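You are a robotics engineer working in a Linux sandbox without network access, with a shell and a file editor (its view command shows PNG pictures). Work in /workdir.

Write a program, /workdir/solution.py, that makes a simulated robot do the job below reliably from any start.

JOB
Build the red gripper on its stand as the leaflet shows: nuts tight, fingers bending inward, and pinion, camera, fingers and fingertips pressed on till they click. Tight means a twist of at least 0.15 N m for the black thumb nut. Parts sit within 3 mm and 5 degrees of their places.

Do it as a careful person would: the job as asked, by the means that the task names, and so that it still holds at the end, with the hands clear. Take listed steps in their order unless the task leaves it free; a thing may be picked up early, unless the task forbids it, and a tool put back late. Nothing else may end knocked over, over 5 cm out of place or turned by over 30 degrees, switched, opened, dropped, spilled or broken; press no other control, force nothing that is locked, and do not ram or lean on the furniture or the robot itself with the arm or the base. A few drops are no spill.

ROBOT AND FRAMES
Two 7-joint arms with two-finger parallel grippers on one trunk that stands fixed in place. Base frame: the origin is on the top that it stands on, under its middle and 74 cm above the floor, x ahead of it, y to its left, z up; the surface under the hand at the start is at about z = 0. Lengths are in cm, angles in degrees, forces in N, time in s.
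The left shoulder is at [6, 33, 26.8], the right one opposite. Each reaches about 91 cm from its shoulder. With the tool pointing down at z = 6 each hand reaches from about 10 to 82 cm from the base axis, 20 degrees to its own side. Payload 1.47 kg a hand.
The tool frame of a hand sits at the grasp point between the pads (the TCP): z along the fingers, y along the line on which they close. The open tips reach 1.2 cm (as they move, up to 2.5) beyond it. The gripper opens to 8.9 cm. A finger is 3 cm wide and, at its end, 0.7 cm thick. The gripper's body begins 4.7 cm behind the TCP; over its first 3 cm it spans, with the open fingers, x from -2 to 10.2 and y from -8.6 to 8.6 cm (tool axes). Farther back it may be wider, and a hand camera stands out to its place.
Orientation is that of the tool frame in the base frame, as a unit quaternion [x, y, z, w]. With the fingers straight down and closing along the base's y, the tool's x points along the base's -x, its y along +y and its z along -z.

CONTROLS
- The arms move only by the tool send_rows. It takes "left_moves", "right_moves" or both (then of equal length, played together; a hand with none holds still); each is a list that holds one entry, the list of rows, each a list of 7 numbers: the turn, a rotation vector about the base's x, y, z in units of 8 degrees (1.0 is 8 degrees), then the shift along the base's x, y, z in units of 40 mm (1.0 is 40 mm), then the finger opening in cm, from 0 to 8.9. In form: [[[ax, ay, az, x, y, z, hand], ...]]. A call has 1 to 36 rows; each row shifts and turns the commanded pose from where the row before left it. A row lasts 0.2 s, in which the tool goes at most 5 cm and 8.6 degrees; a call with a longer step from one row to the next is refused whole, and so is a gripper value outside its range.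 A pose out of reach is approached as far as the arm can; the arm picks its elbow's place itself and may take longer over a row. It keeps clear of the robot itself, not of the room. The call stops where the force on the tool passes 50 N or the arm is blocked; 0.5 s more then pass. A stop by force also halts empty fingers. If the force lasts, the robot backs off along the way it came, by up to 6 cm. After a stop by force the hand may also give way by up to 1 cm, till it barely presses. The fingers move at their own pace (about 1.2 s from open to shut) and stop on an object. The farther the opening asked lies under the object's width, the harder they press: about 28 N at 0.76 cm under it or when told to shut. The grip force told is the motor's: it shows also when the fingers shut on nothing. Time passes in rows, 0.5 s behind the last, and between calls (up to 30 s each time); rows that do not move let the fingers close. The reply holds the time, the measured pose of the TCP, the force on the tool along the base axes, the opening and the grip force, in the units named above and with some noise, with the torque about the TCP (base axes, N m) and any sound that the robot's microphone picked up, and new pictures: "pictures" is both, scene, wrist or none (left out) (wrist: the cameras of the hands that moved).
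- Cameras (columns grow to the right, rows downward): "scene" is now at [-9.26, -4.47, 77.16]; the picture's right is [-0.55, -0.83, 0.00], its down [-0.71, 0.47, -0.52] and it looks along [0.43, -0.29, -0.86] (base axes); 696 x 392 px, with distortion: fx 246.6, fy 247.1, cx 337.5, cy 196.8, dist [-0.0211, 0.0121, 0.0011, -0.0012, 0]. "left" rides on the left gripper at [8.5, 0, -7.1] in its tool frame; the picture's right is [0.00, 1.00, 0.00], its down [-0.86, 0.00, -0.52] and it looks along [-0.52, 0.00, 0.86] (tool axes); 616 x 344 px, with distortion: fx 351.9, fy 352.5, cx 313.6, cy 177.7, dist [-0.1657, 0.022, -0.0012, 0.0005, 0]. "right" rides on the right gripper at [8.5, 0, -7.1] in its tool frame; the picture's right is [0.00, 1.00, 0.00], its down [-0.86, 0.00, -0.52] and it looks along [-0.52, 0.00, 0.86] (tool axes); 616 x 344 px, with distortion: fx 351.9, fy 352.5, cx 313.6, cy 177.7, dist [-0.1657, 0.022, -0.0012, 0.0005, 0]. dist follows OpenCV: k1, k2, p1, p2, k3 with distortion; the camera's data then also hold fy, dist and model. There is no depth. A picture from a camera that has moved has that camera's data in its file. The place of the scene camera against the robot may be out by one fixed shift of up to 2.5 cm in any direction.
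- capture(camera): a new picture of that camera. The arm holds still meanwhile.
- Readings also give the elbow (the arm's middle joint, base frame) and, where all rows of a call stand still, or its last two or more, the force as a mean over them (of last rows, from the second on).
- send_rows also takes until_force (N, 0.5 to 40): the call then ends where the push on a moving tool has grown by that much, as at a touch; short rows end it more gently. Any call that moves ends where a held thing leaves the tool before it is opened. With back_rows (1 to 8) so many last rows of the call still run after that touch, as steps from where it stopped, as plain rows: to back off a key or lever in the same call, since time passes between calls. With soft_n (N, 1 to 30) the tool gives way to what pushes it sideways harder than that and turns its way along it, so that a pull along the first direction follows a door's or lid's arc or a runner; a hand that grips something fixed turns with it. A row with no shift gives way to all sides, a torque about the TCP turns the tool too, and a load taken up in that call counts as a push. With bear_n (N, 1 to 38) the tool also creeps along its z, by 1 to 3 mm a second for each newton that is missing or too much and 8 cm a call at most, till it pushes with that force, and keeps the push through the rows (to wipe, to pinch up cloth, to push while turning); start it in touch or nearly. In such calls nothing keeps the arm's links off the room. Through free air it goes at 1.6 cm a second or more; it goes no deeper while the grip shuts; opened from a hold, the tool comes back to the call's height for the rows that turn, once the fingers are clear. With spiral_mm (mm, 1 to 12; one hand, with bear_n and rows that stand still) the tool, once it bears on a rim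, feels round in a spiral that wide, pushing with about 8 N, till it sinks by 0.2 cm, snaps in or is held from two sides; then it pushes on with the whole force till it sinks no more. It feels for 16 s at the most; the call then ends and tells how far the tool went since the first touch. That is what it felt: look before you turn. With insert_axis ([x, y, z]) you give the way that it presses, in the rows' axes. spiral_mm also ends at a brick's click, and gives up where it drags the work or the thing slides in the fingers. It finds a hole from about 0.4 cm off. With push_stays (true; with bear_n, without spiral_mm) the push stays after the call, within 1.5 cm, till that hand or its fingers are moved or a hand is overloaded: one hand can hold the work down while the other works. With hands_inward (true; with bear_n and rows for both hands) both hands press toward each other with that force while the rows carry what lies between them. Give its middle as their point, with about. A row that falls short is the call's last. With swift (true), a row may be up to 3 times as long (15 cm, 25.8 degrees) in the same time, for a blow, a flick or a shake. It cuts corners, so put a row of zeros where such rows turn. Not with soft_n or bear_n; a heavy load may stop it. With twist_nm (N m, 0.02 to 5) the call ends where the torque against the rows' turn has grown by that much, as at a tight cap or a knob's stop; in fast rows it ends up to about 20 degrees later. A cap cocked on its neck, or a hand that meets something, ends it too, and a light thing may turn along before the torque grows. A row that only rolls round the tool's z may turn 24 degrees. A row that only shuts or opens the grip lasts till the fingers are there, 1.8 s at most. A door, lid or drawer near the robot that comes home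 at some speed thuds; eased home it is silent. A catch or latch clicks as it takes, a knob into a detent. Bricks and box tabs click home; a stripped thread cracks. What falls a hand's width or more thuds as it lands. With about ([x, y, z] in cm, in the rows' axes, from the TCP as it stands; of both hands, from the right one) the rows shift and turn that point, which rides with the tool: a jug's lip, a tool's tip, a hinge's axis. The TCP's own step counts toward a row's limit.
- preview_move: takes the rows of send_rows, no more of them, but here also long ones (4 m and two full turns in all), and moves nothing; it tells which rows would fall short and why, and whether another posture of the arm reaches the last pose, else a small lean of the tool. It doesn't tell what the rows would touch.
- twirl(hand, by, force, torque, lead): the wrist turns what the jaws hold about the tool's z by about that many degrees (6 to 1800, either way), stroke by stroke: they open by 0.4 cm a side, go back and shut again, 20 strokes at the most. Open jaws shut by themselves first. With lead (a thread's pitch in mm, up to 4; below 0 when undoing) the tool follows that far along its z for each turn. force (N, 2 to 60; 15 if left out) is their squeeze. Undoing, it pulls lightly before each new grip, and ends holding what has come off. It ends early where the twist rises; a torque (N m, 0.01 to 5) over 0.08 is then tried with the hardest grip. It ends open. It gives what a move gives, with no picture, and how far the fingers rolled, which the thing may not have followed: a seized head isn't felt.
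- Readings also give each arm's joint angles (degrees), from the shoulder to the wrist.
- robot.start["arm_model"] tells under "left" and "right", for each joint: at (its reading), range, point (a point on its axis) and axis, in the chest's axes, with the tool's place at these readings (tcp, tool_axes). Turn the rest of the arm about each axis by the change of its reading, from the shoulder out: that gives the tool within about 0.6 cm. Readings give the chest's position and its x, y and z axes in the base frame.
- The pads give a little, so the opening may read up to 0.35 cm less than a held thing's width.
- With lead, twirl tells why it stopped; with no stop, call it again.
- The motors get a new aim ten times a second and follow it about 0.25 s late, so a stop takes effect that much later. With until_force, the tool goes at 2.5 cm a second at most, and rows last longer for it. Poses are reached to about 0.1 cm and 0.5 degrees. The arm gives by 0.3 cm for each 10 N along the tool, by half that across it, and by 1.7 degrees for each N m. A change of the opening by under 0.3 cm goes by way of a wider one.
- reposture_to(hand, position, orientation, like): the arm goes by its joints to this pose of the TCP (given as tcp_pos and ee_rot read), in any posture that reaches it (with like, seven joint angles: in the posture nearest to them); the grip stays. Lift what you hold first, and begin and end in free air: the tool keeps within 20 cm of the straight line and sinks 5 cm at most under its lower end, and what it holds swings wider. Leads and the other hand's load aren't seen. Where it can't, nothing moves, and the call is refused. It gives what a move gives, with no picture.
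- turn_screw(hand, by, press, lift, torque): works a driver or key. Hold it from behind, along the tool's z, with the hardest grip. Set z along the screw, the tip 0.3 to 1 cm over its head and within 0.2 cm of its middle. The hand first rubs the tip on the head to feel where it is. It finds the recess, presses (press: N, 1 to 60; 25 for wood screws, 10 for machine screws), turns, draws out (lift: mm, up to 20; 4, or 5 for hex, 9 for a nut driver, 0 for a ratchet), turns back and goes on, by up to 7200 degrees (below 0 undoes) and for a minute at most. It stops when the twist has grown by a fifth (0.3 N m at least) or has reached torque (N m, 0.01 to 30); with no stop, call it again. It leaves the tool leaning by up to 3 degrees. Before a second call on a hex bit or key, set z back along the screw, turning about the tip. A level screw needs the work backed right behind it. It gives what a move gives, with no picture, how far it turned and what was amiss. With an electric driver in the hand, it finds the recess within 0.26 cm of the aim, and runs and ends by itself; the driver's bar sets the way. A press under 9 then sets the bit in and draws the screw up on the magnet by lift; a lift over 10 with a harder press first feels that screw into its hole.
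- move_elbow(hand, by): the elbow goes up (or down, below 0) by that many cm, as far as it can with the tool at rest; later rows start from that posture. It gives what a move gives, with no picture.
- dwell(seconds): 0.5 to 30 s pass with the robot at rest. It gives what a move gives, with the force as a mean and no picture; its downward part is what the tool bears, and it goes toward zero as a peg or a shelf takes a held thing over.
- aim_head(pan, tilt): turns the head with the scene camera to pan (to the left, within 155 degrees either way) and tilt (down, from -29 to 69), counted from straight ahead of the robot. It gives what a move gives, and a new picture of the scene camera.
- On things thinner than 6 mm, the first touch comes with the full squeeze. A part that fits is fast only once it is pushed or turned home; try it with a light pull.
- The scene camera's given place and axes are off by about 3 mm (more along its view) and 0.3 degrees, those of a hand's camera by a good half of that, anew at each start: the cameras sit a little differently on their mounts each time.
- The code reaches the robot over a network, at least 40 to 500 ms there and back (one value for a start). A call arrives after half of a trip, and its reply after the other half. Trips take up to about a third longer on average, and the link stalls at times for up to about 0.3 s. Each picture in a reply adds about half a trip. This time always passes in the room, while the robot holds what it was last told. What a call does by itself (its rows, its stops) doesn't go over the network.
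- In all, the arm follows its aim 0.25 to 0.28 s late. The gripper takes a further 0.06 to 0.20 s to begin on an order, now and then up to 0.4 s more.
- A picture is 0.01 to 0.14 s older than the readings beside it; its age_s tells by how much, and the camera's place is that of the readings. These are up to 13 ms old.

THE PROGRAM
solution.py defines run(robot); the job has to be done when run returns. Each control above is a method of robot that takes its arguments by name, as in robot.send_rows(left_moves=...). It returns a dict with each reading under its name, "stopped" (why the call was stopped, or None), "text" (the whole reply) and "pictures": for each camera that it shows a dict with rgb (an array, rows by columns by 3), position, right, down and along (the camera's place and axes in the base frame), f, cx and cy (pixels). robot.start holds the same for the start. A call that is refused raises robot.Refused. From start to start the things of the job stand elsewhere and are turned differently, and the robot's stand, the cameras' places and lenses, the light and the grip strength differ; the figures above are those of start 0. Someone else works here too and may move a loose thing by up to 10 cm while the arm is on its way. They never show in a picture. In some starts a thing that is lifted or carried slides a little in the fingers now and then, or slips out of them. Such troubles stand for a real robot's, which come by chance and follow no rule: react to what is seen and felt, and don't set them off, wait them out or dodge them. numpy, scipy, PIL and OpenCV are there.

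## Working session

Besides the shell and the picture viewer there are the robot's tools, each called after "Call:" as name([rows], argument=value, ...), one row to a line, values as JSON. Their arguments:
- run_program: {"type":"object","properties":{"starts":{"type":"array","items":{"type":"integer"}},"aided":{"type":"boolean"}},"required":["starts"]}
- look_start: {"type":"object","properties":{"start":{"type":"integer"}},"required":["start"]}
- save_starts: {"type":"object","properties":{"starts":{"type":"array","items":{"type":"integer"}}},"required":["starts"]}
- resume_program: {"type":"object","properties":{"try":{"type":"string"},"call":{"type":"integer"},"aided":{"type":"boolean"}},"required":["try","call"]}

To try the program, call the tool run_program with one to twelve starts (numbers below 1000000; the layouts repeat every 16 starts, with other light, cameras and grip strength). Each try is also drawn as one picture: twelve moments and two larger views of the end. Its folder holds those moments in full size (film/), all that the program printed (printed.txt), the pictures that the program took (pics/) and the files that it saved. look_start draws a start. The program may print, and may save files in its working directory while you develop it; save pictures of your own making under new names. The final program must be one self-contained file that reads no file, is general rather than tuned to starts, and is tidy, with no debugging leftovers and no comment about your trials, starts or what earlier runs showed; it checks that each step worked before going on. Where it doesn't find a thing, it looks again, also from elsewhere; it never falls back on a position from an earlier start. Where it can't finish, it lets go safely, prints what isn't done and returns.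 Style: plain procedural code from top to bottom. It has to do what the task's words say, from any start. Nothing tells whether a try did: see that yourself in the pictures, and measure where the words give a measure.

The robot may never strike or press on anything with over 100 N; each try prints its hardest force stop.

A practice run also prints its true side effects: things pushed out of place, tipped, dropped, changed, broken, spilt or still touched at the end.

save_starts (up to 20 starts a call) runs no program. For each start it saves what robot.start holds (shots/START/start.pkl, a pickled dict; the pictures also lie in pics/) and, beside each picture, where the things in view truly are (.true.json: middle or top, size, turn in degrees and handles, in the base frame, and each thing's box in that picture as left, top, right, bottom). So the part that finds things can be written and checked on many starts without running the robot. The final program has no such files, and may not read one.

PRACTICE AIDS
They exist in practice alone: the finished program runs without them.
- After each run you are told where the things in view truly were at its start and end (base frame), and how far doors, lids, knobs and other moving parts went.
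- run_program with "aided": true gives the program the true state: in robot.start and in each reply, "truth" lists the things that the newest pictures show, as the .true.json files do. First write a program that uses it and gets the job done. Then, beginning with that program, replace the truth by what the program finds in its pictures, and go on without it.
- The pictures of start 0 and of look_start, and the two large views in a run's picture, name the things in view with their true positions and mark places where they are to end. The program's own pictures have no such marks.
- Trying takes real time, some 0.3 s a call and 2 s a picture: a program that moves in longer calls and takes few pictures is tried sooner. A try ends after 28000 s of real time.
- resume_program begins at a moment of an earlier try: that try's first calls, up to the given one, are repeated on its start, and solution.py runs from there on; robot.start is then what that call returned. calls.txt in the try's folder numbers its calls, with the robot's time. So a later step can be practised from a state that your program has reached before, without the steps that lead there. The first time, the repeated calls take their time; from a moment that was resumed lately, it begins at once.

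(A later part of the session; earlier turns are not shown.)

```bash
cd /workdir && cat src/10_geom.py src/20_models.py src/30_edges.py
```

```text
import re
from itertools import product
from types import SimpleNamespace

import cv2
import numpy as np
from scipy.sparse.csgraph import dijkstra
from scipy.spatial import ConvexHull
from scipy.spatial.transform import Rotation


# ---------------------------------------------------------------- frames (4 x 4 matrices; cm and degrees)

def frame(x=0.0, y=0.0, z=0.0, yaw=0.0):
    c, s = np.cos(np.radians(yaw)), np.sin(np.radians(yaw))
    return np.array([[c, -s, 0, x], [s, c, 0, y], [0, 0, 1, z], [0, 0, 0, 1.0]])


def nudge(shift=(0, 0, 0), turn=(0, 0, 0)):
    pose = np.eye(4)
    pose[:3, :3] = cv2.Rodrigues(np.radians(np.array(turn, float)))[0]
    pose[:3, 3] = shift
    return pose


def inverse(pose):
    back = np.eye(4)
    back[:3, :3] = pose[:3, :3].T
    back[:3, 3] = -pose[:3, 3] @ pose[:3, :3]
    return back


def carry(pose, points):
    return np.asarray(points, float) @ pose[:3, :3].T + pose[:3, 3]


def turn_between(start, end):
    return Rotation.from_matrix(end[:3, :3] @ start[:3, :3].T).as_rotvec(degrees=True)


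def yaw_of(pose):
    return np.degrees(np.arctan2(pose[1, 0], pose[0, 0]))


def wrap(angle, period=360.0):
    return (angle + period / 2) % period - period / 2


def norm(vector):
    return np.linalg.norm(vector, axis=-1)


# ---------------------------------------------------------------- shapes made of convex solids

def rectangle(x0, x1, y0, y1):
    return np.array([[x0, y0], [x1, y0], [x1, y1], [x0, y1]], float)


def circle(radius, x=0.0, y=0.0, corners=28):
    angle = np.arange(corners) * 2 * np.pi / corners
    return np.c_[x + radius * np.cos(angle), y + radius * np.sin(angle)]


def loop(outline, z):
    return np.c_[outline, np.full(len(outline), z)]


def prism(outline, z0, z1, top=None):
    return np.array([loop(outline, z0), loop(outline if top is None else top, z1)])


def box(x0, x1, y0, y1, z0, z1):
    return prism(rectangle(x0, x1, y0, y1), z0, z1)


def faces(solid):
    planes = ConvexHull(solid.reshape(-1, 3)).equations
    return planes[np.unique(planes.round(4) + 0.0, axis=0, return_index=True)[1]]


def depth_in(planes, points):
    """How far each point lies outside the nearest solid (below 0: inside)."""
    return np.min([(points @ p[:, :3].T + p[:, 3]).max(-1) for p in planes], axis=0)


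def shape(solids, marks=(), spacing=0.15):
    """Solids, with sample points along their creases, along drawn marks and down their round sides."""
    planes = [faces(solid) for solid in solids]
    lines = []
    for low, high in solids:
        for ring in (low, high):
            lines += [(a, b, 0, None) for a, b in zip(ring, np.roll(ring, -1, 0))]
        sides = np.cross(np.roll(low, -1, 0) - low, high - low)
        for k in range(len(low)):
            lines.append((low[k], high[k], 0, None) if len(low) < 12 else (low[k], high[k], 2, sides[[k - 1, k]]))
    for ring in marks:
        lines += [(a, b, 1, None) for a, b in zip(ring, np.roll(ring, -1, 0))]
    points, ways, sorts, flanks, lengths = [], [], [], [], []
    for a, b, sort, flank in lines:
        count = max(1, int(round(norm(b - a) / spacing)))
        for k in range(count):
            points.append(a + (b - a) * (k + 0.5) / count)
            ways.append((b - a) / norm(b - a))
            sorts.append(sort)
            flanks.append(np.zeros((2, 3)) if flank is None else flank)
            lengths.append(norm(b - a) / count / spacing)
    points, ways, sorts, flanks, lengths = map(np.array, (points, ways, sorts, flanks, lengths))
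    across = np.cross(ways, [0.31, 0.43, 0.85])
    across /= norm(across)[:, None]
    angle = np.arange(16)[:, None, None] * np.pi / 8
    probes = points + 0.02 * (np.cos(angle) * across + np.sin(angle) * np.cross(ways, across))
    buried = (depth_in(planes, probes) < 0).sum(0)
    keep = np.where(sorts == 0, (buried != 8) & (buried < 15), buried < 12)
    return dict(solids=solids, planes=planes, points=points[keep], ways=ways[keep], round=sorts[keep] == 2,
                flanks=flanks[keep], weights=np.minimum(lengths[keep], 1.0),
                corners=np.vstack([solid.reshape(-1, 3) for solid in solids]))


def hidden(planes, points, eye, margin=-0.012):
    """Which points a solid hides from the eye."""
    blocked = np.zeros(len(points), bool)
    for p in planes:
        near = points @ p[:, :3].T + p[:, 3] - margin
        far = p[:, :3] @ eye + p[:, 3] - margin
        share = near / np.where(np.abs(near - far) < 1e-9, 1e-9, near - far)
        enter = np.where(near > 0, np.where(far > 0, 2.0, share), 0.0).max(1)
        leave = np.where((near <= 0) & (far > 0), share, 1.0).min(1)
        blocked |= enter < leave
    return blocked


def seen_edges(model, eye):
    sight = eye - model["points"]
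    facing = np.einsum("nkj,nj->nk", model["flanks"], sight) > 0
    index = np.flatnonzero(~model["round"] | (facing[:, 0] != facing[:, 1]))
    return index[~hidden(model["planes"], model["points"][index], eye)]


# ---------------------------------------------------------------- the kit, measured in cm

NUT_TORQUE = 0.22
STUDS = [(-6.2, 3.1), (6.2, 3.1), (-6.2, -3.1), (6.2, -3.1)]
HOUSING_TOP, DECK_BOTTOM, DECK_FLOOR, COVER_BOTTOM, COVER_TOP, STUD_TOP = 3.77, 5.97, 6.57, 7.57, 8.37, 9.55


def eared_plate(z0, z1):
    ear = np.array([[4.6, -2.5], [5.7, -3.9], [6.6, -3.9], [7, -3.5], [7, 3.5], [6.6, 3.9], [5.7, 3.9], [4.6, 2.5]])
    return [box(-4.65, 4.65, -2.5, 2.5, z0, z1), prism(ear, z0, z1), prism(-ear, z0, z1)]


def ring(radius, z):
    return loop(circle(radius, corners=12), z)


def tube(radius, height, bore):
    return shape([prism(circle(radius), 0, height)], [loop(circle(bore, corners=12), z) for z in (0, height)])


STAND = shape(
    [box(-8.45, 8.45, -5.47, 5.47, 0, 0.72), prism(circle(3.13), 0.72, 1.37)] + eared_plate(2.0, HOUSING_TOP)
    + [prism(circle(0.24, x, y, 12), HOUSING_TOP, STUD_TOP) for x, y in STUDS]
    + [prism(circle(0.39, x, y, 12), 0.72, 1.04) for x in (-7.7, 7.7) for y in (-4.7, 4.7)],
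    [loop(rectangle(-3.07, 1.07, -1.17, 1.17), HOUSING_TOP), loop(rectangle(2.93, 4.27, -1.77, 1.77), HOUSING_TOP)],
    0.25)
LEAFLET = shape([prism(rectangle(-21.3, 21.3, 0, 19), 0, 27, rectangle(-21.3, 21.3, 14.5, 14.8))], spacing=1.0)
SHAPES = {
    "driver": shape([box(-0.58, 0.58, -1.68, 1.68, 0, 3.16)],
                    [loop(rectangle(-0.58, 0.58, -1.68, 1.68), z) for z in (0.47, 2.23)]),
    "servo": shape([box(-1.98, 1.98, -1.08, 1.08, 0, 3.36), prism(circle(0.3, 1, 0, 12), 3.36, 5.0)],
                   [loop(rectangle(-1.98, 1.98, -1.08, 1.08), z) for z in (0.66, 2.56)]),
    "sleeve": tube(0.69, 2.19, 0.33),
    "deck": shape(eared_plate(0, 0.6) + [prism(circle(0.73, x, y, 20), 0.6, 1.58) for x, y in STUDS]
                  + [prism(side * rectangle(-5.2, 5.2, 2.17, 2.5), 0.6, 1.56) for side in (1, -1)],
                  [loop(circle(0.3, x, y, 12), z) for x, y in STUDS for z in (0, 1.58)]
                  + [loop(circle(0.49, corners=16), z) for z in (0, 0.6)], 0.25),
    "pinion": tube(0.96, 0.86, 0.32),
    "slider": shape([box(-1.0, 0.9, -2.1, 0.8, 0, 0.86), box(0.85, 5.5, -2.1, -0.96, 0, 0.86),
                     box(-0.59, 0.59, -0.59, 0.59, 0.86, 3.02)]),
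    "cover": shape(eared_plate(0, 0.79) + [prism(circle(0.39, corners=16), 0.79, 1.43)],
                   [loop(circle(0.31, x, y, 12), z) for x, y in STUDS for z in (0, 0.79)]
                   + [loop(side * rectangle(2.35, 4.65, -0.7, 0.7), z) for side in (1, -1) for z in (0, 0.79)], 0.25),
    "nut": shape([prism(circle(0.56), 0, 0.81), prism(circle(1.0), 0.81, 1.96)],
                 [loop(circle(0.33, corners=12), z) for z in (0, 1.96)]),
    "camera": shape([prism(circle(1.07), 0, 1.32), prism(circle(1.07), 1.32, 1.53, circle(0.93))],
                    [loop(circle(0.57, corners=20), 1.53), loop(circle(0.38, corners=12), 1.53)]),
    "finger": shape([box(-1.08, 1.08, -1.08, 1.08, 0, 1.77),
                     prism(rectangle(-1.08, 0.96, -1.08, 1.08), 1.77, 4.37, rectangle(0.54, 1.67, -0.85, 0.85)),
                     box(0.72, 1.5, -0.68, 0.68, 4.37, 5.7)]),
    "fingertip": shape([box(-0.74, 0.74, -1.03, 1.03, 0, 1.98)]),
    "brass nut": shape([prism(circle(0.55), 0, 0.7), prism(circle(0.97), 0.7, 1.7)], [ring(0.3, 1.7)]),
    "stand": STAND,
}
SHAPES["driver"]["weights"][SHAPES["driver"]["points"][:, 2] > 2.4] *= 0.3
# What shows of a built part where the next one goes onto it, if that is but a little of it.
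GUIDES = {"servo": shape([prism(circle(0.31, 1, 0, 20), 4.0, 4.9, circle(0.22, 1, 0, 20))], spacing=0.05)}
COUNTS = {"driver": 1, "servo": 1, "sleeve": 4, "deck": 1, "pinion": 1, "slider": 2, "cover": 1, "nut": 4, "camera": 1,
          "finger": 2, "fingertip": 2}
ROUND = ("sleeve", "pinion", "nut", "camera", "brass nut")
TWO_WAY = ("driver", "deck", "cover", "fingertip")
REVERSIBLE = ("sleeve", "pinion")
CLICKING = ("pinion", "camera", "finger", "fingertip")
SLIDING = ("slider", "finger", "fingertip")
TINTS = {"driver": ("green", "grey"), "servo": ("purple", "dark"), "sleeve": ("grey",), "deck": ("grey",),
         "pinion": ("yellow",), "slider": ("yellow",), "cover": ("red",), "nut": ("dark",), "camera": ("grey",),
         "finger": ("red",), "fingertip": ("dark",), "brass nut": ("yellow",)}
# Two rings on a part's top, and the bounds of how much brighter the first is than the second.
CONTRASTS = {"nut": [(ring(0.62, 1.96), ring(0.08, 1.96), 0.12, 9), (ring(0.55, 1.96), ring(0.8, 1.96), -0.25, 0.25)],
             "camera": [(ring(0.47, 1.53), ring(0.85, 1.53), 0.55, 9), (ring(0.98, 1.45), ring(0.85, 1.53), -9, 0.08)],
             "sleeve": [(ring(0.5, 2.19), ring(0.08, 2.19), 0.2, 9), (ring(0.5, 2.19), ring(0.95, 2.19), -0.25, 0.9)],
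             "fingertip": [(ring(0.5, 1.98), ring(0.08, 1.98), -0.1, 0.1)]}
# ---------------------------------------------------------------- pictures and the fitting of shapes to their edges

def pixels(view, local):
    """Where points, given in the camera's own frame, fall in its picture."""
    depth = np.maximum(local[..., 2], 0.5)
    x, y = np.clip(local[..., 0] / depth, -1.7, 1.7), np.clip(local[..., 1] / depth, -1.7, 1.7)
    k1, k2, p1, p2, k3 = view["dist"]
    r2 = x * x + y * y
    gain = 1 + r2 * (k1 + r2 * (k2 + r2 * k3))
    u = x * gain + 2 * p1 * x * y + p2 * (r2 + 2 * x * x)
    v = y * gain + p1 * (r2 + 2 * y * y) + 2 * p2 * x * y
    return np.stack([u, v], -1) * view["focal"] + view["centre"]


def project(view, points):
    return pixels(view, carry(inverse(view["pose"]), points))


def on_level(view, spots, z):
    """The points at height z that these pixels show."""
    lens = np.array([[view["focal"][0], 0, view["centre"][0]], [0, view["focal"][1], view["centre"][1]], [0, 0, 1]])
    flat = cv2.undistortPointsIter(np.array(spots, float).reshape(-1, 1, 2), lens, view["dist"], None, None,
                                   (cv2.TERM_CRITERIA_COUNT, 12, 0))[:, 0]
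    rays = np.c_[flat, np.ones(len(flat))] @ view["pose"][:3, :3].T
    eye = view["pose"][:3, 3]
    return eye + rays * ((z - eye[2]) / np.minimum(rays[:, 2], -0.05))[:, None]


def sample(image, spots):
    spots = np.asarray(spots, np.float32)
    flat = spots.reshape(-1, spots.shape[-2], 2)
    values = cv2.remap(image, flat[..., 0], flat[..., 1], cv2.INTER_LINEAR, borderMode=cv2.BORDER_REPLICATE)
    return values.reshape(spots.shape[:-1] + image.shape[2:])


def in_picture(view, spots, border=3):
    height, width = view["rgb"].shape[:2]
    return (spots >= border).all(-1) & (spots <= [width - 1 - border, height - 1 - border]).all(-1)


def make_view(picture, correction):
    pose = np.eye(4)
    pose[:3, :3] = Rotation.from_matrix(np.array([picture["right"], picture["down"], picture["along"]]).T).as_matrix()
    pose[:3, 3] = picture["position"]
    rgb = np.array(picture["rgb"], np.uint8)
    tone = cv2.GaussianBlur(np.sqrt(rgb.astype(np.float32) + 10), (0, 0), 0.6)
    return dict(rgb=rgb, tone=tone, told=pose, pose=pose @ correction, dist=np.array(picture["dist"], float),
                focal=np.array([picture["f"], picture.get("fy", picture["f"])]),
                centre=np.array([picture["cx"], picture["cy"]]), blockers=[])


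def edge_points(view, model, local, blockers=()):
    """The model's edge samples that the camera can see when the model lies at local in the camera's frame."""
    index = seen_edges(model, inverse(local)[:3, 3])
    points = carry(local, model["points"][index])
    keep = in_picture(view, pixels(view, points)) & (points[:, 2] > 3)
    for planes, pose in list(view["blockers"]) + [(p, inverse(view["pose"]) @ w) for p, w in blockers]:
        back = inverse(pose)
        keep &= ~hidden(planes, carry(back, points), back[:3, 3], 0.06)
    return index[keep]


def match_edges(view, model, local, index, reach):
    """For each edge sample: its pixel, its normal, the offset to the picture's edge and that edge's clearness."""
    spots = pixels(view, carry(local, model["points"][index]))
    along = pixels(view, carry(local, model["points"][index] + 0.02 * model["ways"][index])) - spots
    along /= np.maximum(norm(along), 1e-6)[:, None]
    normal = np.c_[-along[:, 1], along[:, 0]]
    steps = np.arange(-2 * np.ceil(reach) - 2, 2 * np.ceil(reach) + 3) / 2
    line = spots[:, None] + steps[:, None] * normal[:, None]
    profile = sum(sample(view["tone"], line + side * along[:, None]) for side in (-1, 0, 1)) / 3
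    slope = norm(profile[:, 2:] - profile[:, :-2])
    before, middle, after = slope[:, :-2], slope[:, 1:-1], slope[:, 2:]
    offsets = steps[2:-2] + 0.25 * (before - after) / np.minimum(before - 2 * middle + after, -1e-6)
    clear = middle ** 2 / (middle ** 2 + 0.3 ** 2) * ((middle >= before) & (middle > after))
    best = (clear * middle ** 0.3 * np.exp(-0.5 * (steps[2:-2] / (0.6 * reach)) ** 2)).argmax(1)
    rows = np.arange(len(index))
    return spots, normal, np.clip(offsets[rows, best], -reach - 1, reach + 1), clear[rows, best]


def fit(scenes, place, guess, spread, reaches=(5, 3, 2, 1.5, 1.5)):
    """Adjusts the numbers in guess until the edges of the models lie on those in the pictures.

    scenes lists (view, model, blockers); place(numbers, k) gives the model's pose in the k-th camera's frame.
    Returns the numbers and the share of the model's edges that the pictures bear out."""
    numbers, spread = np.array(guess, float), np.array(spread, float)
    support, shown = 0.0, {}
    for stage, reach in enumerate(reaches):
        blocks, misses, weights, lengths = [], [], [], []
        for k, (view, model, blockers) in enumerate(scenes):
            local = place(numbers, k)
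            if stage % 2 == 0:
                shown[k] = edge_points(view, model, local, blockers)
            index = shown[k]
            if len(index) < 4:
                continue
            spots, normal, offset, clear = match_edges(view, model, local, index, reach)
            moved = [pixels(view, carry(place(numbers + 1e-3 * unit, k), model["points"][index]))
                     for unit in np.eye(len(numbers))]
            blocks.append(np.einsum("pnj,nj->np", np.array(moved) - spots, normal) * 1e3)
            misses.append(offset)
            weights.append(clear * model["weights"][index])
            lengths.append(model["weights"][index])
        if not blocks:
            return numbers, 0.0
        slopes, misses, weights = np.vstack(blocks), np.concatenate(misses), np.concatenate(weights)
        step = np.zeros(len(numbers))
        for scale in (reach, 0.5 * reach, 0.35 * reach):
            trust = weights / (1 + ((misses - slopes @ step) / scale) ** 2) ** 2
            step = np.linalg.solve(slopes.T @ (slopes * trust[:, None]) + np.diag(spread ** -2),
                                   slopes.T @ (misses * trust) + (guess - numbers) / spread ** 2)
        numbers += step
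        support = (weights * np.exp(-0.5 * ((misses - slopes @ step) / 0.7) ** 2)).sum() / np.concatenate(lengths).sum()
    return numbers, support


def fit_standing(views, model, pose, blockers=(), spread=(1, 1, 20), reaches=(5, 3, 2, 1.5, 1.5)):
    """Fits the place and yaw of a thing that stands level."""
    backs = [inverse(view["pose"]) for view in views]
    moved = lambda n: frame(*(pose[:2, 3] + n[:2]), 0, n[2]) @ frame(*-pose[:2, 3]) @ pose
    numbers, support = fit([(view, model, blockers) for view in views], lambda n, k: backs[k] @ moved(n),
                           np.zeros(3), spread, reaches)
    return moved(numbers), support
```

```bash
cd /workdir && cat src/40_kin.py src/45_move.py
```

```text
# ---------------------------------------------------------------- the robot's body and the room for it

SHOULDERS = {"left": np.array([6.0, 33.0]), "right": np.array([6.0, -33.0])}
OTHER = {"left": "right", "right": "left"}
DOWN = np.diag([-1.0, 1.0, -1.0, 1.0])
MOUNT = nudge((8.5, 0, -7.1), (0, -31.07, 0)) @ frame(yaw=90)
WIDE = 8.9
# Ways to hold the arm, with their costs: elbow up; elbow to a side; wrist turned over, which reaches near the shoulder.
STYLES = [((0, 5, 0, 120, 0, 55, 180), 0), ((30, -15, -45, 160, -40, 35, 205), 4), ((20, -5, -35, 160, 150, -25, 0), 6),
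          ((-30, -15, 45, 160, 40, 35, 155), 7), ((-20, -5, 35, 160, -150, -25, 0), 9)]


def tip_reach(opening):
    """How far the fingertips stand out beyond the TCP; the fingers swing on 5.5 cm links."""
    return np.sqrt(5.5 ** 2 - (opening / 2 - 0.9) ** 2) - 2.98


def finger_solids(opening):
    y, tip = opening / 2, tip_reach(opening)
    return [faces(prism(side * outline, z0, z1)) for side in (1, -1) for outline, z0, z1 in (
        (rectangle(-1.6, 1.6, y, y + 0.7), tip - 4.1, tip), (rectangle(-0.9, 0.9, y, y + 1.25), tip - 4.1, tip - 0.9),
        (rectangle(-1.6, 1.6, y, y + 2.5), -7, tip - 3.7))]


def hand_balls(opening):
    """The hand as balls (x, y, z, radius) in the tool frame."""
    y, tip = opening / 2, tip_reach(opening)
    elbow = np.array([np.interp(opening, [0, 2, 5, WIDE], [4.4, 5.3, 6.5, 7.8]),
                      np.interp(opening, [0, 2, 5, WIDE], [-4.1, -4.4, -5.0, -6.7])])
    half = [(x, y + 0.32, tip - up, 0.32) for x in (-1.25, -0.62, 0, 0.62, 1.25) for up in (0.32, 0.9, 1.6, 2.4, 3.2)]
    half += [(x, y + 0.6, tip - up, 0.6) for x in (-0.35, 0.35) for up in (1.5, 2.3, 3.1)]
    half += [(x, y + 1.0, tip - 4.4, 0.85) for x in (-0.75, 0.75)]
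    half += [(0, *(elbow + share * ([y + 1.1, tip - 4.4] - elbow)), 0.95) for share in (0, 0.3, 0.6)]
    half += [(x, side, -6.0, 1.45) for x in (-0.9, 0.6, 2.2) for side in (0, 2, 4)]
    half += [(0.2, 1.8, z, 3.8) for z in (-8.5, -11.5, -14.5)]
    half = np.array(half)
    boom = [(9.4, 0, -8.3, 2.2), (7, 0, -10, 1.2), (5, 0, -11.2, 1.2), (-4.2, 0, -9, 2), (-4.2, 0, -11, 2)]
    return np.vstack([half, half * [1, -1, 1, 1], boom])


def trunk_solids():
    solids = [prism(circle(4.95, corners=16), 0, 5.7), prism(circle(2.8, corners=12), 5.7, 10),
              box(-8, 7.45, -2.75, 2.75, 9.5, 10.9), prism(circle(3.45, -8, 0, 12), 7, 10.9),
              prism(circle(1.8, -0.3, 0, 12), 10, 45, circle(1.9, -8.9, 0, 12)),
              prism(circle(2, -8.9, 0, 8), 45, 70, circle(4, -13, 0, 8)), box(-22, 0, -10, 10, 68, 95)]
    for x, y in SHOULDERS.values():
        solids += [prism(circle(6.5, x, y, 16), 0, 1.2), prism(circle(4.9, x, y, 16), 0, 30),
                   box(x - 10, x, y - 3, y + 3, 0, 7)]
    return solids


def obstacle(solid, pose=np.eye(4)):
    corners = carry(pose, solid.reshape(-1, 3))
    return dict(planes=faces(corners), low=corners.min(0), high=corners.max(0))


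def forward(w, hand, angles):
    """For rows of joint angles: the tool's poses, and a point on each joint's axis with that axis."""
    model = w.arm_model[hand]
    turns = np.radians(np.atleast_2d(angles) - model["at"])
    turned, shift = np.tile(np.eye(3), (len(turns), 1, 1)), np.tile(w.chest, (len(turns), 1))
    points, axes = [], []
    for point, axis, turn in zip(np.array(model["point"]), np.array(model["axis"]), turns.T):
        cross = np.cross(np.eye(3), axis / norm(axis))
        points.append(turned @ point + shift)
        axes.append(turned @ axis)
        turned = turned @ (np.eye(3) + np.sin(turn)[:, None, None] * cross
                           + (1 - np.cos(turn))[:, None, None] * (cross @ cross))
        shift = points[-1] - turned @ point
    poses = np.tile(np.eye(4), (len(turns), 1, 1))
    poses[:, :3, :3] = turned @ np.array(model["tool_axes"]).T
    poses[:, :3, 3] = turned @ model["tcp"] + shift
    return poses, np.stack(points, 1), np.stack(axes, 1)


def postures(w, hand, poses, style=STYLES[0][0], seed=None):
    """Joint angles for these tool poses, and how far each set keeps off the limits (below 0: out of reach)."""
    poses = np.array(poses).reshape(-1, 4, 4)
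    side = 1 if hand == "right" else -1
    if seed is None:
        out = poses[:, :2, 3] - 20 * poses[:, :2, 2] - SHOULDERS[hand]
        bearing = np.degrees(np.arctan2(out[:, 1], out[:, 0]))
        yaw = np.degrees(np.arctan2(-poses[:, 0, 1], poses[:, 1, 1]))
        angles = np.tile(np.array(style, float), (len(poses), 1))
        angles[:, 0] += side * bearing
        angles[:, 6] += side * (bearing - yaw)
    else:
        angles = np.array(seed, float) + np.zeros((len(poses), 7))
    error = np.ones((len(poses), 6))
    for _ in range(30):
        live = np.flatnonzero(norm(error) > 0.02)
        if not len(live):
            break
        now, points, axes = forward(w, hand, angles[live])
        turn = Rotation.from_matrix(poses[live, :3, :3] @ now[:, :3, :3].transpose(0, 2, 1)).as_rotvec()
        error[live] = np.c_[poses[live, :3, 3] - now[:, :3, 3], 20 * turn]
        slopes = np.concatenate([np.cross(axes, now[:, None, :3, 3] - points), 20 * axes], 2)
        slopes[:, 2] = 0
        step = np.degrees(slopes @ np.linalg.solve(slopes.transpose(0, 2, 1) @ slopes + np.eye(6), error[live, :, None]))
        angles[live] += step[..., 0] / np.maximum(1, np.abs(step).max(1) / 25)
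    if seed is None:
        angles[:, [0, 6]] = wrap(angles[:, [0, 6]])
    limits = np.array(w.arm_model[hand]["range"], float)
    limits[1, 0], limits[3, 0] = -80, 20
    spare = np.minimum(angles - limits[:, 0], limits[:, 1] - angles).min(1)
    return angles, np.where(norm(error) < 0.1, spare, -99.0)


def arm_balls(w, hand, angles):
    poses, points, axes = forward(w, hand, angles)
    shoulder, elbow, wrist, flange = points[:, 1], points[:, 3], points[:, 5], points[:, 6]
    crook = wrist - axes[:, 4] * ((wrist - elbow) * axes[:, 4]).sum(1, keepdims=True)
    balls = [(shoulder + share * (elbow - shoulder), 9.0) for share in (0.4, 0.7, 1)]
    balls += [(crook + share * (wrist - crook), 7.5) for share in (0, 0.25, 0.5, 0.75, 1)]
    balls += [(flange - back * poses[:, :3, 2], 5.0) for back in (3, 7, 11)]
    return poses, np.stack([np.c_[centre, np.full(len(centre), radius)] for centre, radius in balls], 1)


def gaps(balls, obstacles, cap=4.0):
    """For each row of balls, the least distance to the obstacles."""
    flat = balls.reshape(-1, 4)
    least = np.full(len(flat), cap)
    low, high = flat[:, :3] - flat[:, 3:] - cap, flat[:, :3] + flat[:, 3:] + cap
    lowest, highest = low.min(0), high.max(0)
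    for thing in obstacles:
        if (lowest < thing["high"]).all() and (highest > thing["low"]).all():
            near = np.flatnonzero(((low < thing["high"]) & (high > thing["low"])).all(1))
            outside = norm(np.maximum(0, np.maximum(thing["low"] - flat[near, :3], flat[near, :3] - thing["high"])))
            distance = np.maximum(depth_in([thing["planes"]], flat[near, :3]), np.where(outside > 0, outside, -9))
            least[near] = np.minimum(least[near], distance - flat[near, 3])
    return least.reshape(balls.shape[:-1]).min(-1)


def placed_balls(poses, balls):
    centres = np.einsum("nij,bj->nbi", poses[:, :3, :3], balls[:, :3]) + poses[:, None, :3, 3]
    return np.concatenate([centres, np.broadcast_to(balls[:, 3:], centres.shape[:2] + (1,))], 2)


def resting(w, hand):
    """The angles at which this arm waits while the other works."""
    return w.rest.get(hand, w.read[hand + "_joint angles"])


def room_for_arm(w, hand, angles, obstacles):
    """The least distance from the arm's links to the obstacles and the other arm, and from the hand to its upper arm."""
    poses, balls = arm_balls(w, hand, angles)
    other = arm_balls(w, OTHER[hand], resting(w, OTHER[hand]))[1][0]
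    between = norm(balls[:, :, None, :3] - other[:, :3]) - balls[:, :, None, 3] - other[:, 3]
    body, shoulder = placed_balls(poses, hand_balls(3)[hand_balls(3)[:, 3] > 1.9]), np.array([*SHOULDERS[hand], 26.8])
    upper, offsets = balls[:, 2:3, :3] - shoulder, body[..., :3] - shoulder
    along = np.clip((offsets * upper).sum(2) / (upper * upper).sum(2), 0, 1)
    folded = (norm(offsets - along[..., None] * upper) - body[..., 3]).min(1) - 7.8 - 2.5 * (np.atleast_2d(angles)[:, 2] > 15)
    return np.min([gaps(balls[:, 1:], obstacles), between.min((1, 2)), folded], axis=0)


def room_for_hand(w, hand, poses, balls, obstacles):
    """The least distance from these balls of the hand to the obstacles, the other arm, the columns and the bench."""
    placed = placed_balls(np.array(poses).reshape(-1, 4, 4), balls)
    pose, links = arm_balls(w, OTHER[hand], resting(w, OTHER[hand]))
    least = gaps(placed, obstacles)
    above, radii = np.maximum(0, placed[..., 2] - 28), placed[..., 3]
    zones = [((0, 0), np.where(radii > 0.7, 7.6, 6.3)), ((1.4, 0), np.minimum(5.85 + 0.1 * placed[..., 2], 6.7))]
    for shoulder, (shift, keep_off) in product(SHOULDERS.values(), zones):
        least = np.minimum(least, (np.hypot(norm(placed[..., :2] - shoulder - shift), above) - radii - keep_off).min(1))
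    big = placed[:, balls[:, 3] > 0.9]
    for ball in np.vstack([links[0], np.r_[carry(pose[0], [2, 0, -7]), 11.0]]):
        least = np.minimum(least, (norm(big[..., :3] - ball[:3]) - big[..., 3] - ball[3]).min(1))
    return np.minimum(least, (big[..., 2] - big[..., 3]).min(1))
# ---------------------------------------------------------------- moving and looking

def order(w, name, **arguments):
    reply = getattr(w.robot, name)(**arguments)
    w.read.update(reply)
    w.heard += "".join(line for line in reply["text"].splitlines() if line.startswith("heard"))
    return reply


def offset_of(w, hand):
    """How far the tool's place as its camera tells it lies from its reading."""
    return np.median(w.offsets[hand], axis=0)


def tool(w, hand):
    pose = np.eye(4)
    pose[:3, :3] = Rotation.from_quat(w.read[hand + "_ee_rot"]).as_matrix()
    pose[:3, 3] = w.read[hand + "_tcp_pos"] + offset_of(w, hand)
    return pose


def joints(w, hand):
    return np.array(w.read[hand + "_joint angles"], float)


def opening_of(w, hand):
    return w.read[hand + "_gripper_width"]


def raised(pose, height):
    return frame(z=height) @ pose


def between(start, end, share):
    pose = nudge(turn=share * turn_between(start, end)) @ start
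    pose[:3, 3] = start[:3, 3] + share * (end[:3, 3] - start[:3, 3])
    return pose


def play(w, hand, poses, **options):
    """Sends one row for each of these poses of the tool, and keeps track of the pose that the robot then aims at."""
    legs = list(zip([w.aim[hand], *poses], poses))
    rows = np.array([[*turn_between(a, b) / 8, *(b[:3, 3] - a[:3, 3]) / 4, w.grip[hand]] for a, b in legs])
    reply = order(w, "send_rows", **{hand + "_moves": [rows.tolist()]}, **options)
    w.aim[hand] = tool(w, hand) if reply["stopped"] or "out of reach" in reply["text"] or "bear_n" in options else poses[-1]
    if "row's line" in (reply["stopped"] or ""):
        passed = [between(a, b, share) for a, b in legs for share in np.linspace(0, 1, 12)]
        w.aim[hand] = min(passed, key=lambda pose: norm(pose[:3, 3] - tool(w, hand)[:3, 3]))
    return reply


def eased(length, pace):
    """Shares of a way, for rows that go at most pace cm each and that ease in and out."""
    count = int(np.clip(np.ceil(length / pace * 1.6), 2, 30))
    return (1 - np.cos(np.linspace(0, np.pi, count + 1)[1:])) / 2


def glide(w, hand, goal, pace=2.0, **options):
    start = w.aim[hand]
    length = max(norm(goal[:3, 3] - start[:3, 3]), norm(turn_between(start, goal)) / 2.5)
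    return play(w, hand, [between(start, goal, share) for share in eased(length, pace)], **options)


def set_grip(w, hand, opening):
    w.grip[hand] = float(np.clip(opening, 0, WIDE))
    return play(w, hand, [w.aim[hand]])


def jump(w, hand, pose, angles):
    """One move by the joints; False if the robot refuses it or stops short."""
    try:
        reply = order(w, "reposture_to", hand=hand, position=list(map(float, pose[:3, 3] - offset_of(w, hand))),
                      orientation=list(map(float, Rotation.from_matrix(pose[:3, :3]).as_quat())),
                      like=list(map(float, angles)))
    except w.robot.Refused:
        return False
    w.aim[hand] = tool(w, hand) if reply["stopped"] else pose
    return not reply["stopped"]


def look(w, hand):
    view = make_view(order(w, "capture", camera=hand)["pictures"][hand], w.correction[hand])
    view.update(hand=hand, tool=view["told"] @ inverse(MOUNT),
                blockers=[(finger_solids(opening_of(w, hand)), inverse(MOUNT @ w.correction[hand]))])
    w.offsets[hand].append(view["tool"][:3, 3] - w.read[hand + "_tcp_pos"])
    return view


def overview(w, picture):
    """A picture of the head's camera, with the arms that stand in its way as balls."""
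    arms = [[*arm_balls(w, hand, joints(w, hand))[1][0], [*carry(tool(w, hand), [2, 0, -7]), 11], [*SHOULDERS[hand], 27, 9]]
            for hand in OTHER]
    return dict(make_view(picture, np.eye(4)), arms=np.vstack(arms))
```

```bash
cd /workdir && cat src/47_travel.py src/50_bench.py; cat dev/t26.py dev/ed.py dev/lg.sh dev/rv.py dev/t52.py
```

```text
# ---------------------------------------------------------------- finding a way for the arm

def surroundings(w, skip=None):
    return w.fixed + w.clutter + [part for thing in w.things if thing is not skip for part in thing["obstacles"]]


def load_balls(w, hand):
    """The hand at its present opening, with what it holds."""
    balls = hand_balls(opening_of(w, hand))
    if w.held and w.held["hand"] == hand:
        inside = SHAPES[w.held["kind"]]["points"][::6]
        balls = np.vstack([balls, np.c_[carry(w.held["in_hand"], inside), np.full(len(inside), 0.3)]])
    return balls


def room_at(w, hand, angles, balls, obstacles):
    poses = forward(w, hand, angles)[0]
    return np.minimum(room_for_arm(w, hand, angles, obstacles), room_for_hand(w, hand, poses, balls, obstacles))


def room_on_leg(w, hand, start, end, balls, obstacles):
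    """The least room, up to 2 cm, while the joints turn straight from one posture to the other; tight ends don't count."""
    angles = np.linspace(start, end, 3 + int(np.abs(end - start).max() / 2.5))
    room = room_at(w, hand, angles, balls, obstacles)
    places = forward(w, hand, angles)[0][:, :3, 3]
    needed = np.minimum(room[0] + 0.1 * norm(places - places[0]), room[-1] + 0.1 * norm(places - places[-1]))
    return room[room < needed - 0.4].min(initial=2.0) if places[:, 2].min() > places[[0, -1], 2].min() - 4 else 0.0


def way_points(w, hand, start, end):
    """Postures with the tool upright: above the start and the end, and at other bearings, with either's wrist roll."""
    ends, places, rolls = forward(w, hand, [start, end])[0], [], []
    for pose in ends:
        out = pose[:2, 3] - 20 * pose[:2, 2] - SHOULDERS[hand]
        places += [(*(SHOULDERS[hand] + out * min(max(norm(out), 27), radius) / norm(out)), max(height, pose[2, 3]))
                   for height, radius in ((16, 70), (23, 70), (32, 64), (22, 48), (23, 35), (36, 33), (28, 21), (58, 27))]
    for bearing, (height, radius) in product(range(-120, 121, 40), ((22, 46), (36, 33), (28, 21), (16, 25))):
        places.append((frame(*SHOULDERS[hand], height, bearing) @ frame(radius))[:3, 3])
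    angles, spare = postures(w, hand, [frame(*place, 180) @ DOWN for place in places])
    angles = angles[(spare > -50) & (angles[:, 3] > 20) & (angles[:, 3] < 178)]
    rolls = [np.clip(wrap(given[6] + given[4] * (abs(given[4]) > 60)), -170, 170) for given in (start, end)]
    return np.array([[*posture[:6], roll] for posture in angles for roll in rolls])


def leg_name(start, end):
    return tuple(np.round(np.r_[start, end] / 4))


def find_way(w, hand, end, verdicts):
    """Postures to pass through on the way to the end posture, or None; verdicts holds the room known of single legs."""
    start, balls, obstacles = joints(w, hand), load_balls(w, hand), surroundings(w)

    def room(a, b):
        if leg_name(a, b) not in verdicts:
            verdicts[leg_name(a, b)] = room_on_leg(w, hand, a, b, balls, obstacles)
        return verdicts[leg_name(a, b)]

    if room(start, end) == 2:
        return [end]
    nodes = way_points(w, hand, start, end)
    nodes = np.vstack([start, end, nodes[room_at(w, hand, nodes, balls, obstacles) > 1.5]])
    lengths, narrow = 40 + np.abs((nodes[:, None] - nodes) * [1, 1, 1, 1, 0.7, 0.7, 0.4]).max(2), set()
    for _ in range(400):
        before, way = dijkstra(lengths, indices=0, return_predecessors=True)[1], [1]
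        if before[1] < 0:
            break
        while way[0]:
            way.insert(0, before[way[0]])
        leg = next((leg for leg in zip(way, way[1:]) if leg not in narrow and room(*nodes[list(leg)]) < 2), None)
        if leg is None:
            return list(nodes[way[1:]])
        narrow.add(leg)
        lengths[leg] = lengths[leg] + 200 if room(*nodes[list(leg)]) > 1 else 0
    return None


def follow_leg(w, hand, start, end, pose, limit):
    """Turns the joints straight to the end posture, in pieces whose arcs stay within limit of their chords."""
    places = forward(w, hand, np.linspace(start, end, 9))[0][:, :3, 3]
    arc = norm(places - np.linspace(places[0], places[-1], 9)).max()
    if arc < limit and np.abs(end - start)[:6].max() < 100:
        if jump(w, hand, forward(w, hand, end)[0][0] if pose is None else pose, end):
            return True
        if w.read["stopped"] or arc < 3 or limit < 5:
            return False
        limit = 4.5
    middle = (start + end) / 2
    return follow_leg(w, hand, start, middle, None, limit) and follow_leg(w, hand, middle, end, pose, limit)


def step_out(w, hand):
    """A short straight move to where the arm has more room; False if there is none."""
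    shifts = [frame(yaw=yaw)[:3, :3] @ [out, 0, up] for yaw in range(0, 360, 45) for out, up in ((0, 4), (3, 3), (5, 0.5))]
    paths = np.array([[nudge(share * shift) @ w.aim[hand] for share in (0, 0.25, 0.5, 0.75, 1)] for shift in shifts])
    angles, spare = postures(w, hand, paths, seed=joints(w, hand))
    room = room_at(w, hand, angles, load_balls(w, hand), surroundings(w)).reshape(-1, 5)
    gain = np.where((spare.reshape(-1, 5)[:, 1:].min(1) > 1) & (room.min(1) > room[:, 0] - 0.2), room[:, -1] - room[:, 0], -9)
    return gain.max() > -0.2 and not glide(w, hand, paths[gain.argmax(), -1])["stopped"]


def travel(w, hand, pose, angles):
    """Takes the tool through free air to this pose, with the arm at these angles; tries other ways where one is refused."""
    verdicts, w.read["stopped"] = {}, None
    for attempt in range(6):
        way = find_way(w, hand, angles, verdicts)
        if way is None or attempt == 3:
            log("  no way", hand, joints(w, hand), angles, attempt)
            cramped = room_at(w, hand, joints(w, hand)[None], load_balls(w, hand), surroundings(w))[0] < 1.8
            if not ((cramped or way) and attempt < 4 and step_out(w, hand)):
                break
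            continue
        for start, end in zip([joints(w, hand)] + way, way):
            if not follow_leg(w, hand, start, end, pose if end is way[-1] else None, 8 if w.held else 14):
                verdicts[leg_name(start, end)] = verdicts[leg_name(joints(w, hand), end)] = 0.0
                break
        else:
            return True
        if w.read["stopped"]:
            return False
    w.shunned.append((hand, angles))
    return False


def park(w, hand):
    """Takes the arm as far from the middle of the bench as the room allows."""
    side = 1 if hand == "left" else -1
    poses = np.array([frame(*SHOULDERS[hand], height, side * bearing) @ frame(radius, 0, 0, 180) @ DOWN
                      for bearing in range(-60, 101, 10) for height, radius in ((36, 31), (36, 46), (56, 27), (56, 38))])
    angles, spare = postures(w, hand, poses)
    free = np.flatnonzero((spare > 3) & (room_at(w, hand, angles, hand_balls(WIDE), w.fixed) > 3.5))
    centres = np.concatenate([arm_balls(w, hand, angles)[1][:, 2:, :3], poses[:, None, :3, 3]], 1)
    merit = sum(norm(centres - probe).min(1) for probe in ([32, side * 15, 22], [12, 0, 45])) - 0.1 * poses[:, 2, 3]
    parked = any(travel(w, hand, poses[k], angles[k]) for k in sorted(free, key=lambda k: -merit[k])[:24:2])
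    w.rest[hand] = joints(w, hand)
    return parked


def use_arm(w, hand):
    """Gets the other arm out of the way."""
    if w.busy != hand:
        park(w, OTHER[hand])
    w.busy = hand
# ---------------------------------------------------------------- the bench, the wall and the leaflets

def shades(rgb, blur):
    """Brightness and two colour differences, all as logarithms."""
    red, green, blue = np.moveaxis(np.log(cv2.GaussianBlur(rgb.astype(np.float32), (0, 0), blur) + 8), -1, 0)
    return np.dstack([(red + green + blue) / 3, blue - red, green - (red + blue) / 2])


def find_bench(w):
    """The bench's frame (y toward the wall) and its bounds, from the head's camera."""
    pictures = [w.robot.start["pictures"]["scene"]]
    pictures += [order(w, "aim_head", pan=pan, tilt=62)["pictures"]["scene"] for pan in (60, -60, 0)]
    w.overviews = [overview(w, picture) for picture in pictures]
    grid = np.dstack([*np.mgrid[-70:131, -140:141], np.zeros((201, 281))])
    front = (norm(grid - [15, 0, 0]) < 25) & (grid[..., 0] > 3)
    spots = [project(view, grid) for view in w.overviews]
    seen = [in_picture(view, at) & (carry(inverse(view["pose"]), grid)[..., 2] > 20) for view, at in zip(w.overviews, spots)]
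    maps = [sample(shades(view["rgb"], 1.2), at) for view, at in zip(w.overviews, spots)]
    near = np.vstack([shade[front & inside] for shade, inside in zip(maps, seen)])
    colour = np.median(near[near[:, 1] > np.percentile(near[:, 1], 55)], axis=0)
    w.bench_shade = {None: colour}
    votes = sum(inside * np.where((np.abs(shade - colour) < [0.55, 0.11, 0.05]).all(-1), 1, -0.6)
                for shade, inside in zip(maps, seen))
    top = cv2.morphologyEx(np.uint8(votes > 0), cv2.MORPH_OPEN, np.ones((3, 3), np.uint8))
    labels, stats = cv2.connectedComponentsWithStats(cv2.dilate(top, np.ones((5, 5), np.uint8)))[1:3]
    points = grid[(top > 0) & (stats[labels, cv2.CC_STAT_AREA] > 500)]
    points = points + np.random.default_rng(0).uniform(-0.5, 0.5, points.shape)
    yaws = np.arange(-170, -10, 0.5)
    rows = [np.histogram(points @ frame(yaw=yaw)[:3, 1], np.arange(-200, 200))[0] for yaw in yaws]
    w.bench = frame(yaw=yaws[(np.diff(rows) ** 2).sum(1).argmax()])
    w.bounds = np.percentile(carry(inverse(w.bench), points)[:, :2], [0.15, 99.85], axis=0)
    w.fixed.append(obstacle(box(-300, 300, w.bounds[1, 1] - 2, 400, -10, 300), w.bench))


def on_bench(w, points, margin=0.0):
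    local = carry(inverse(w.bench), points)[..., :2]
    return ((local > w.bounds[0] + margin) & (local < w.bounds[1] - margin)).all(-1)


def clear_sight(w, view, points):
    """Which of these points the view shows, not hidden by the fingers, the robot or the leaflets."""
    local = carry(inverse(view["pose"]), points)
    shown = in_picture(view, pixels(view, local), 12) & (local[:, 2] > 3) & (np.abs(local[:, :2]).max(1) < 1.3 * local[:, 2])
    for planes, pose in view["blockers"]:
        back = inverse(pose)
        shown[shown] = ~hidden(planes, carry(back, local[shown]), back[:3, 3], 0.5)
    shown[shown] = ~hidden([thing["planes"] for thing in w.fixed], points[shown], view["pose"][:3, 3], 0.5)
    return shown


def viewpoints(w, hand, height, turns):
    """Free poses from which the hand's camera looks steeply down, with the arm's angles."""
    poses = np.array([frame(*SHOULDERS[hand], height, bearing) @ frame(radius, 0, 0, 180 + turn) @ DOWN @ nudge(turn=(0, 18, 0))
                      for bearing in range(-150, 151, 15) for radius in (26, 36, 46, 56, 66) for turn in turns])
    poses = poses[on_bench(w, poses[:, :3, 3], -12)]
    angles, spare = postures(w, hand, poses)
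    poses, angles = poses[spare > 4], angles[spare > 4]
    obstacles = surroundings(w)
    free = np.minimum(gaps(arm_balls(w, hand, angles)[1][:, 1:], obstacles), gaps(placed_balls(poses, hand_balls(WIDE)), obstacles)) > 2.5
    return list(zip(poses[free], angles[free]))


def survey(w, height, cells, turns=(0, 80, -80), enough=12):
    """Looks down on these cells of the bench; yields each view."""
    for hand in OTHER:
        options = []
        blank = dict(make_view(w.robot.start["pictures"][hand], np.eye(4)), blockers=[(finger_solids(WIDE), inverse(MOUNT))])
        for pose, angles in viewpoints(w, hand, height, turns):
            eye = pose @ MOUNT
            steep = norm(cells[:, :2] - eye[:2, 3]) < 0.9 * eye[2, 3]
            steep[steep] = clear_sight(w, dict(blank, pose=eye), cells[steep])
            options.append((pose, angles, steep))
        yield hand, options


def sweep(w, height, cells, turns=(0, 80, -80), enough=8):
    options = dict(survey(w, height, cells, turns))
    wanted, hand = np.ones(len(cells), bool), w.busy or "left"
    own = {hand: (norm(cells[:, :2] - SHOULDERS[hand]) < norm(cells[:, :2] - SHOULDERS[OTHER[hand]]) + 10) for hand in OTHER}
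    for hand, share in ((hand, own[hand]), (OTHER[hand], True), (hand, True)):
        while options[hand]:
            gains = np.array([(steep & wanted & share).sum() for pose, angles, steep in options[hand]])
            effort = np.array([np.abs((angles - joints(w, hand)) * [1, 1, 1, 1, 1, 1, 0.5]).max() for pose, angles, steep in options[hand]])
            if gains.max() < enough:
                break
            pose, angles, steep = options[hand].pop((gains / (120 + effort) * (gains >= enough)).argmax())
            use_arm(w, hand)
            if travel(w, hand, pose, angles):
                wanted &= ~steep
                yield look(w, hand)


def bench_cells(w):
    cells = np.dstack([*np.mgrid[-70:100:3, -110:111:3], np.full((57, 74), 1.0)]).reshape(-1, 3)
    reach = np.min([norm(cells[:, :2] - shoulder) for shoulder in SHOULDERS.values()], axis=0)
    return cells[on_bench(w, cells, 1) & (reach < 76) & (depth_in([thing["planes"] for thing in w.fixed], cells) > 1)]
exec(open('/workdir/dev/sv.py').read())
N=[0]
def put(w,h,pose,a):
    w.read.update({h+'_tcp_pos':pose[:3,3].copy(),h+'_ee_rot':Rotation.from_matrix(pose[:3,:3]).as_quat(),h+'_joint angles':np.array(a),'stopped':None}); w.aim[h]=pose; N[0]+=1
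def jump(w,h,pose,a): put(w,h,pose,a); return True
def play(w,h,poses,**k):
    a=joints(w,h)
    for p in poses: a=postures(w,h,p,seed=a)[0][0]
    put(w,h,poses[-1],a); w.read[h+'_gripper_width']=w.grip[h]; return w.read
def look(w,h): return None
def load_moved(w,v,s): return False
for s in map(int,sys.argv[1:]):
    w=pickle.load(open(f'/tmp/det{s}.pkl','rb')); w.busy=None; w.rest={}; t0=time.time(); w.read=dict(w.read); w.offsets={h:[np.zeros(3)] for h in OTHER}; w.aim={h:tool(w,h) for h in OTHER}; w.grip={h:WIDE for h in OTHER}; w.calibrated=set(OTHER); N[0]=0
    use_arm(w,'left'); use_arm(w,'right'); out=f'{s}: {w.rest["left"].round()[[0,1]]} {w.rest["right"].round()[[0,1]]}'
    for step in leaflet_steps(w.stand):
        L=candidates(w,step['kind']); w.shunned=[]; kind=step['kind']
        if not mounting_costs(w,step,0) and not mounting_costs(w,step,1): out+=f" NOMOUNT-{kind}"
        elif L:
            for attempt in range(4):
                p=plan_pick(w,step,L[0]); at=L[0]['pose'][:2,3].round().astype(int)
                if p is None: out+=f" NOPICK-{kind}{at}"; break
                h=p['hand']
                if not hover(w,p): out+=f" NOHOVER-{kind}{at}{h[0]}{p['top_angles'].round()}"; continue
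                if p['total']>15 or not p['direct'] or abs(p['angles'][4])>60: out+=f" {'' if p['direct'] else 'RE-'}{kind}{at}[{h[0]} J1={p['angles'][0]:.0f} J5={p['angles'][4]:.0f} {p['key'][2:]} r{p['room']:.1f} {p['total']:.0f}]"
                set_grip(w,h,p['width']); forget(w,L[0]); w.held=dict(kind=kind,hand=h,width=p['width'],opening=p['width'],in_hand=inverse(p['pose'])@L[0]['pose'])
                if p['direct']:
                    if not bring(w,step): out+=f" NOBRING-{kind}{h[0]}"
                elif not set_down(w,step): out+=f" NOSET-{kind}"
                else: forget(w,w.things[-1])
                w.held=None; break
        else: out+=' MISSING-'+kind
        if L: forget(w,L[0])
        step.update(pose=goal_of(step),built=True); add_thing(w,step)
    print(out,f'{N[0]} moves {time.time()-t0:.0f}s')
def sub(path, old, new, count=1):
    path='/workdir/src/'+path; s=open(path).read()
    assert s.count(old)>=1, (path, old)
    assert count!=1 or s.count(old)==1, (path, old, s.count(old))
    open(path,'w').write(s.replace(old,new))
W='65_work.py'
#!/bin/bash
# lg.sh run from to [max]
awk "/STEP $2 /{p=1} /STEP $3 /{p=0} p" /workdir/runs/$1/log.txt | grep -v "  stand \|settled\|  off \|  load \|  grip \|STOP send_rows stopped in row 2" | sed -E 's/\((left|right) joints allow[^]]*\]//; s/stopped in row 2.*//; s/\{.stopped.*//; s/the (left|right) tool went since the first touch/went/' | cut -c1-170 | head -${4:-60}
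exec(open('/workdir/dev/lib.py').read())
import zlib,time
np.set_printoptions(precision=3,suppress=True,linewidth=200)
def views(run):
    out={}; f=open(f'/workdir/runs/{run}/views.pkl','rb')
    while True:
        try: d=pickle.load(f)
        except Exception: return out
        out[d['n']]=d
def vw(d):
    v=dict(d['view']); v['rgb']=cv2.imdecode(v['rgb'],1); v['tone']=cv2.GaussianBlur(np.sqrt(v['rgb'].astype(np.float32)+10),(0,0),0.6); return v
def state(run,step):
    w,steps,n,_=pickle.loads(zlib.decompress(open(glob.glob(f'/workdir/runs/{run}/cp{step}_*.pkl')[0],'rb').read())); return w,steps
def zoom(v,P,half,size=300,gamma=.75):
    uv=project(v,np.array(P,float)); k=size/2/(half*v['focal'][0]/norm(v['pose'][:3,3]-P)); M=np.array([[-k,0,size/2+k*uv[0]],[0,-k,size/2+k*uv[1]]])
    return np.uint8(255*(cv2.warpAffine(v['rgb'][:,:,::-1],M,(size,size),flags=cv2.INTER_CUBIC)/255.)**gamma),M
def show(run,ns,cols=2,over=True):
    V=views(run); ims=[]
    for n in ns:
        d=V[n]; v=vw(d); im=v['rgb'][:,:,::-1].copy()
        if over:
            for k,p,b in d['things']:
                if not b: draw(v,SHAPES[k],p,im,r=6)
        im=im[::-1,::-1].copy(); cv2.putText(im,f'{run} #{n}',(3,14),0,.5,(0,0,255),1); ims.append(im)
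    return ims
if __name__=='__main__' and sys.argv[0].endswith('rv.py'):
    ims=[]
    for a in sys.argv[1:]:
        r,ns=a.split(':'); ims+=show(r,map(int,ns.split(',')))
    cv2.imwrite('/workdir/v/a.png',grid(ims,2))
exec(open('/workdir/dev/rv.py').read())
def setup(run,step,ns):
    w,steps=state(run,step); V=views(run); w.refuted=[]
    d=V[ns[-1]]; st=[p for k,p,b in d['things'] if k=='stand'][0]; shift_built(w,st@inverse(w.stand['pose']))
    w.things=built_things(w)
    for k,p,b in d['things']:
        if not b: add_thing(w,dict(kind=k,pose=p,score=1.0,merit=0.9,scores={k:1},sharpness=10))
    return w,steps,[vw(V[n]) for n in ns]
def test(run,step,ns,place):
    w,steps,vs=setup(run,step,ns); kind=steps[step]['kind']; t=time.time()
    R=rough_poses(w,kind,vs,np.array([place],float)); print(len(R),'t',time.time()-t); t=time.time()
    F=[(*fit_freely(w,vs,kind,p),m) for p,m in R]; print('t',time.time()-t)
    for p,s,m in F[:14]: print(middle_of(kind,p),p[:3,2],round(s,2),round(m,2))
    p=max(F,key=lambda f:f[1])[0] if F else np.eye(4); ims=[]
    for v in vs:
        m=foreign_map(w,v,kind); im=v['rgb'][:,:,::-1].copy(); draw(v,SHAPES[kind],p,im,r=8)
        ims+=[im[::-1,::-1],cv2.cvtColor(np.uint8(np.clip(90+80*m,0,255)),cv2.COLOR_GRAY2BGR)[::-1,::-1]]
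    cv2.imwrite('/workdir/v/a.png',cv2.resize(grid(ims,4),None,fx=.6,fy=.6,interpolation=cv2.INTER_AREA))
if sys.argv[0].endswith('t52.py'): test(sys.argv[1],int(sys.argv[2]),list(map(int,sys.argv[3].split(','))),list(map(float,sys.argv[4].split(',')))+[0])
```

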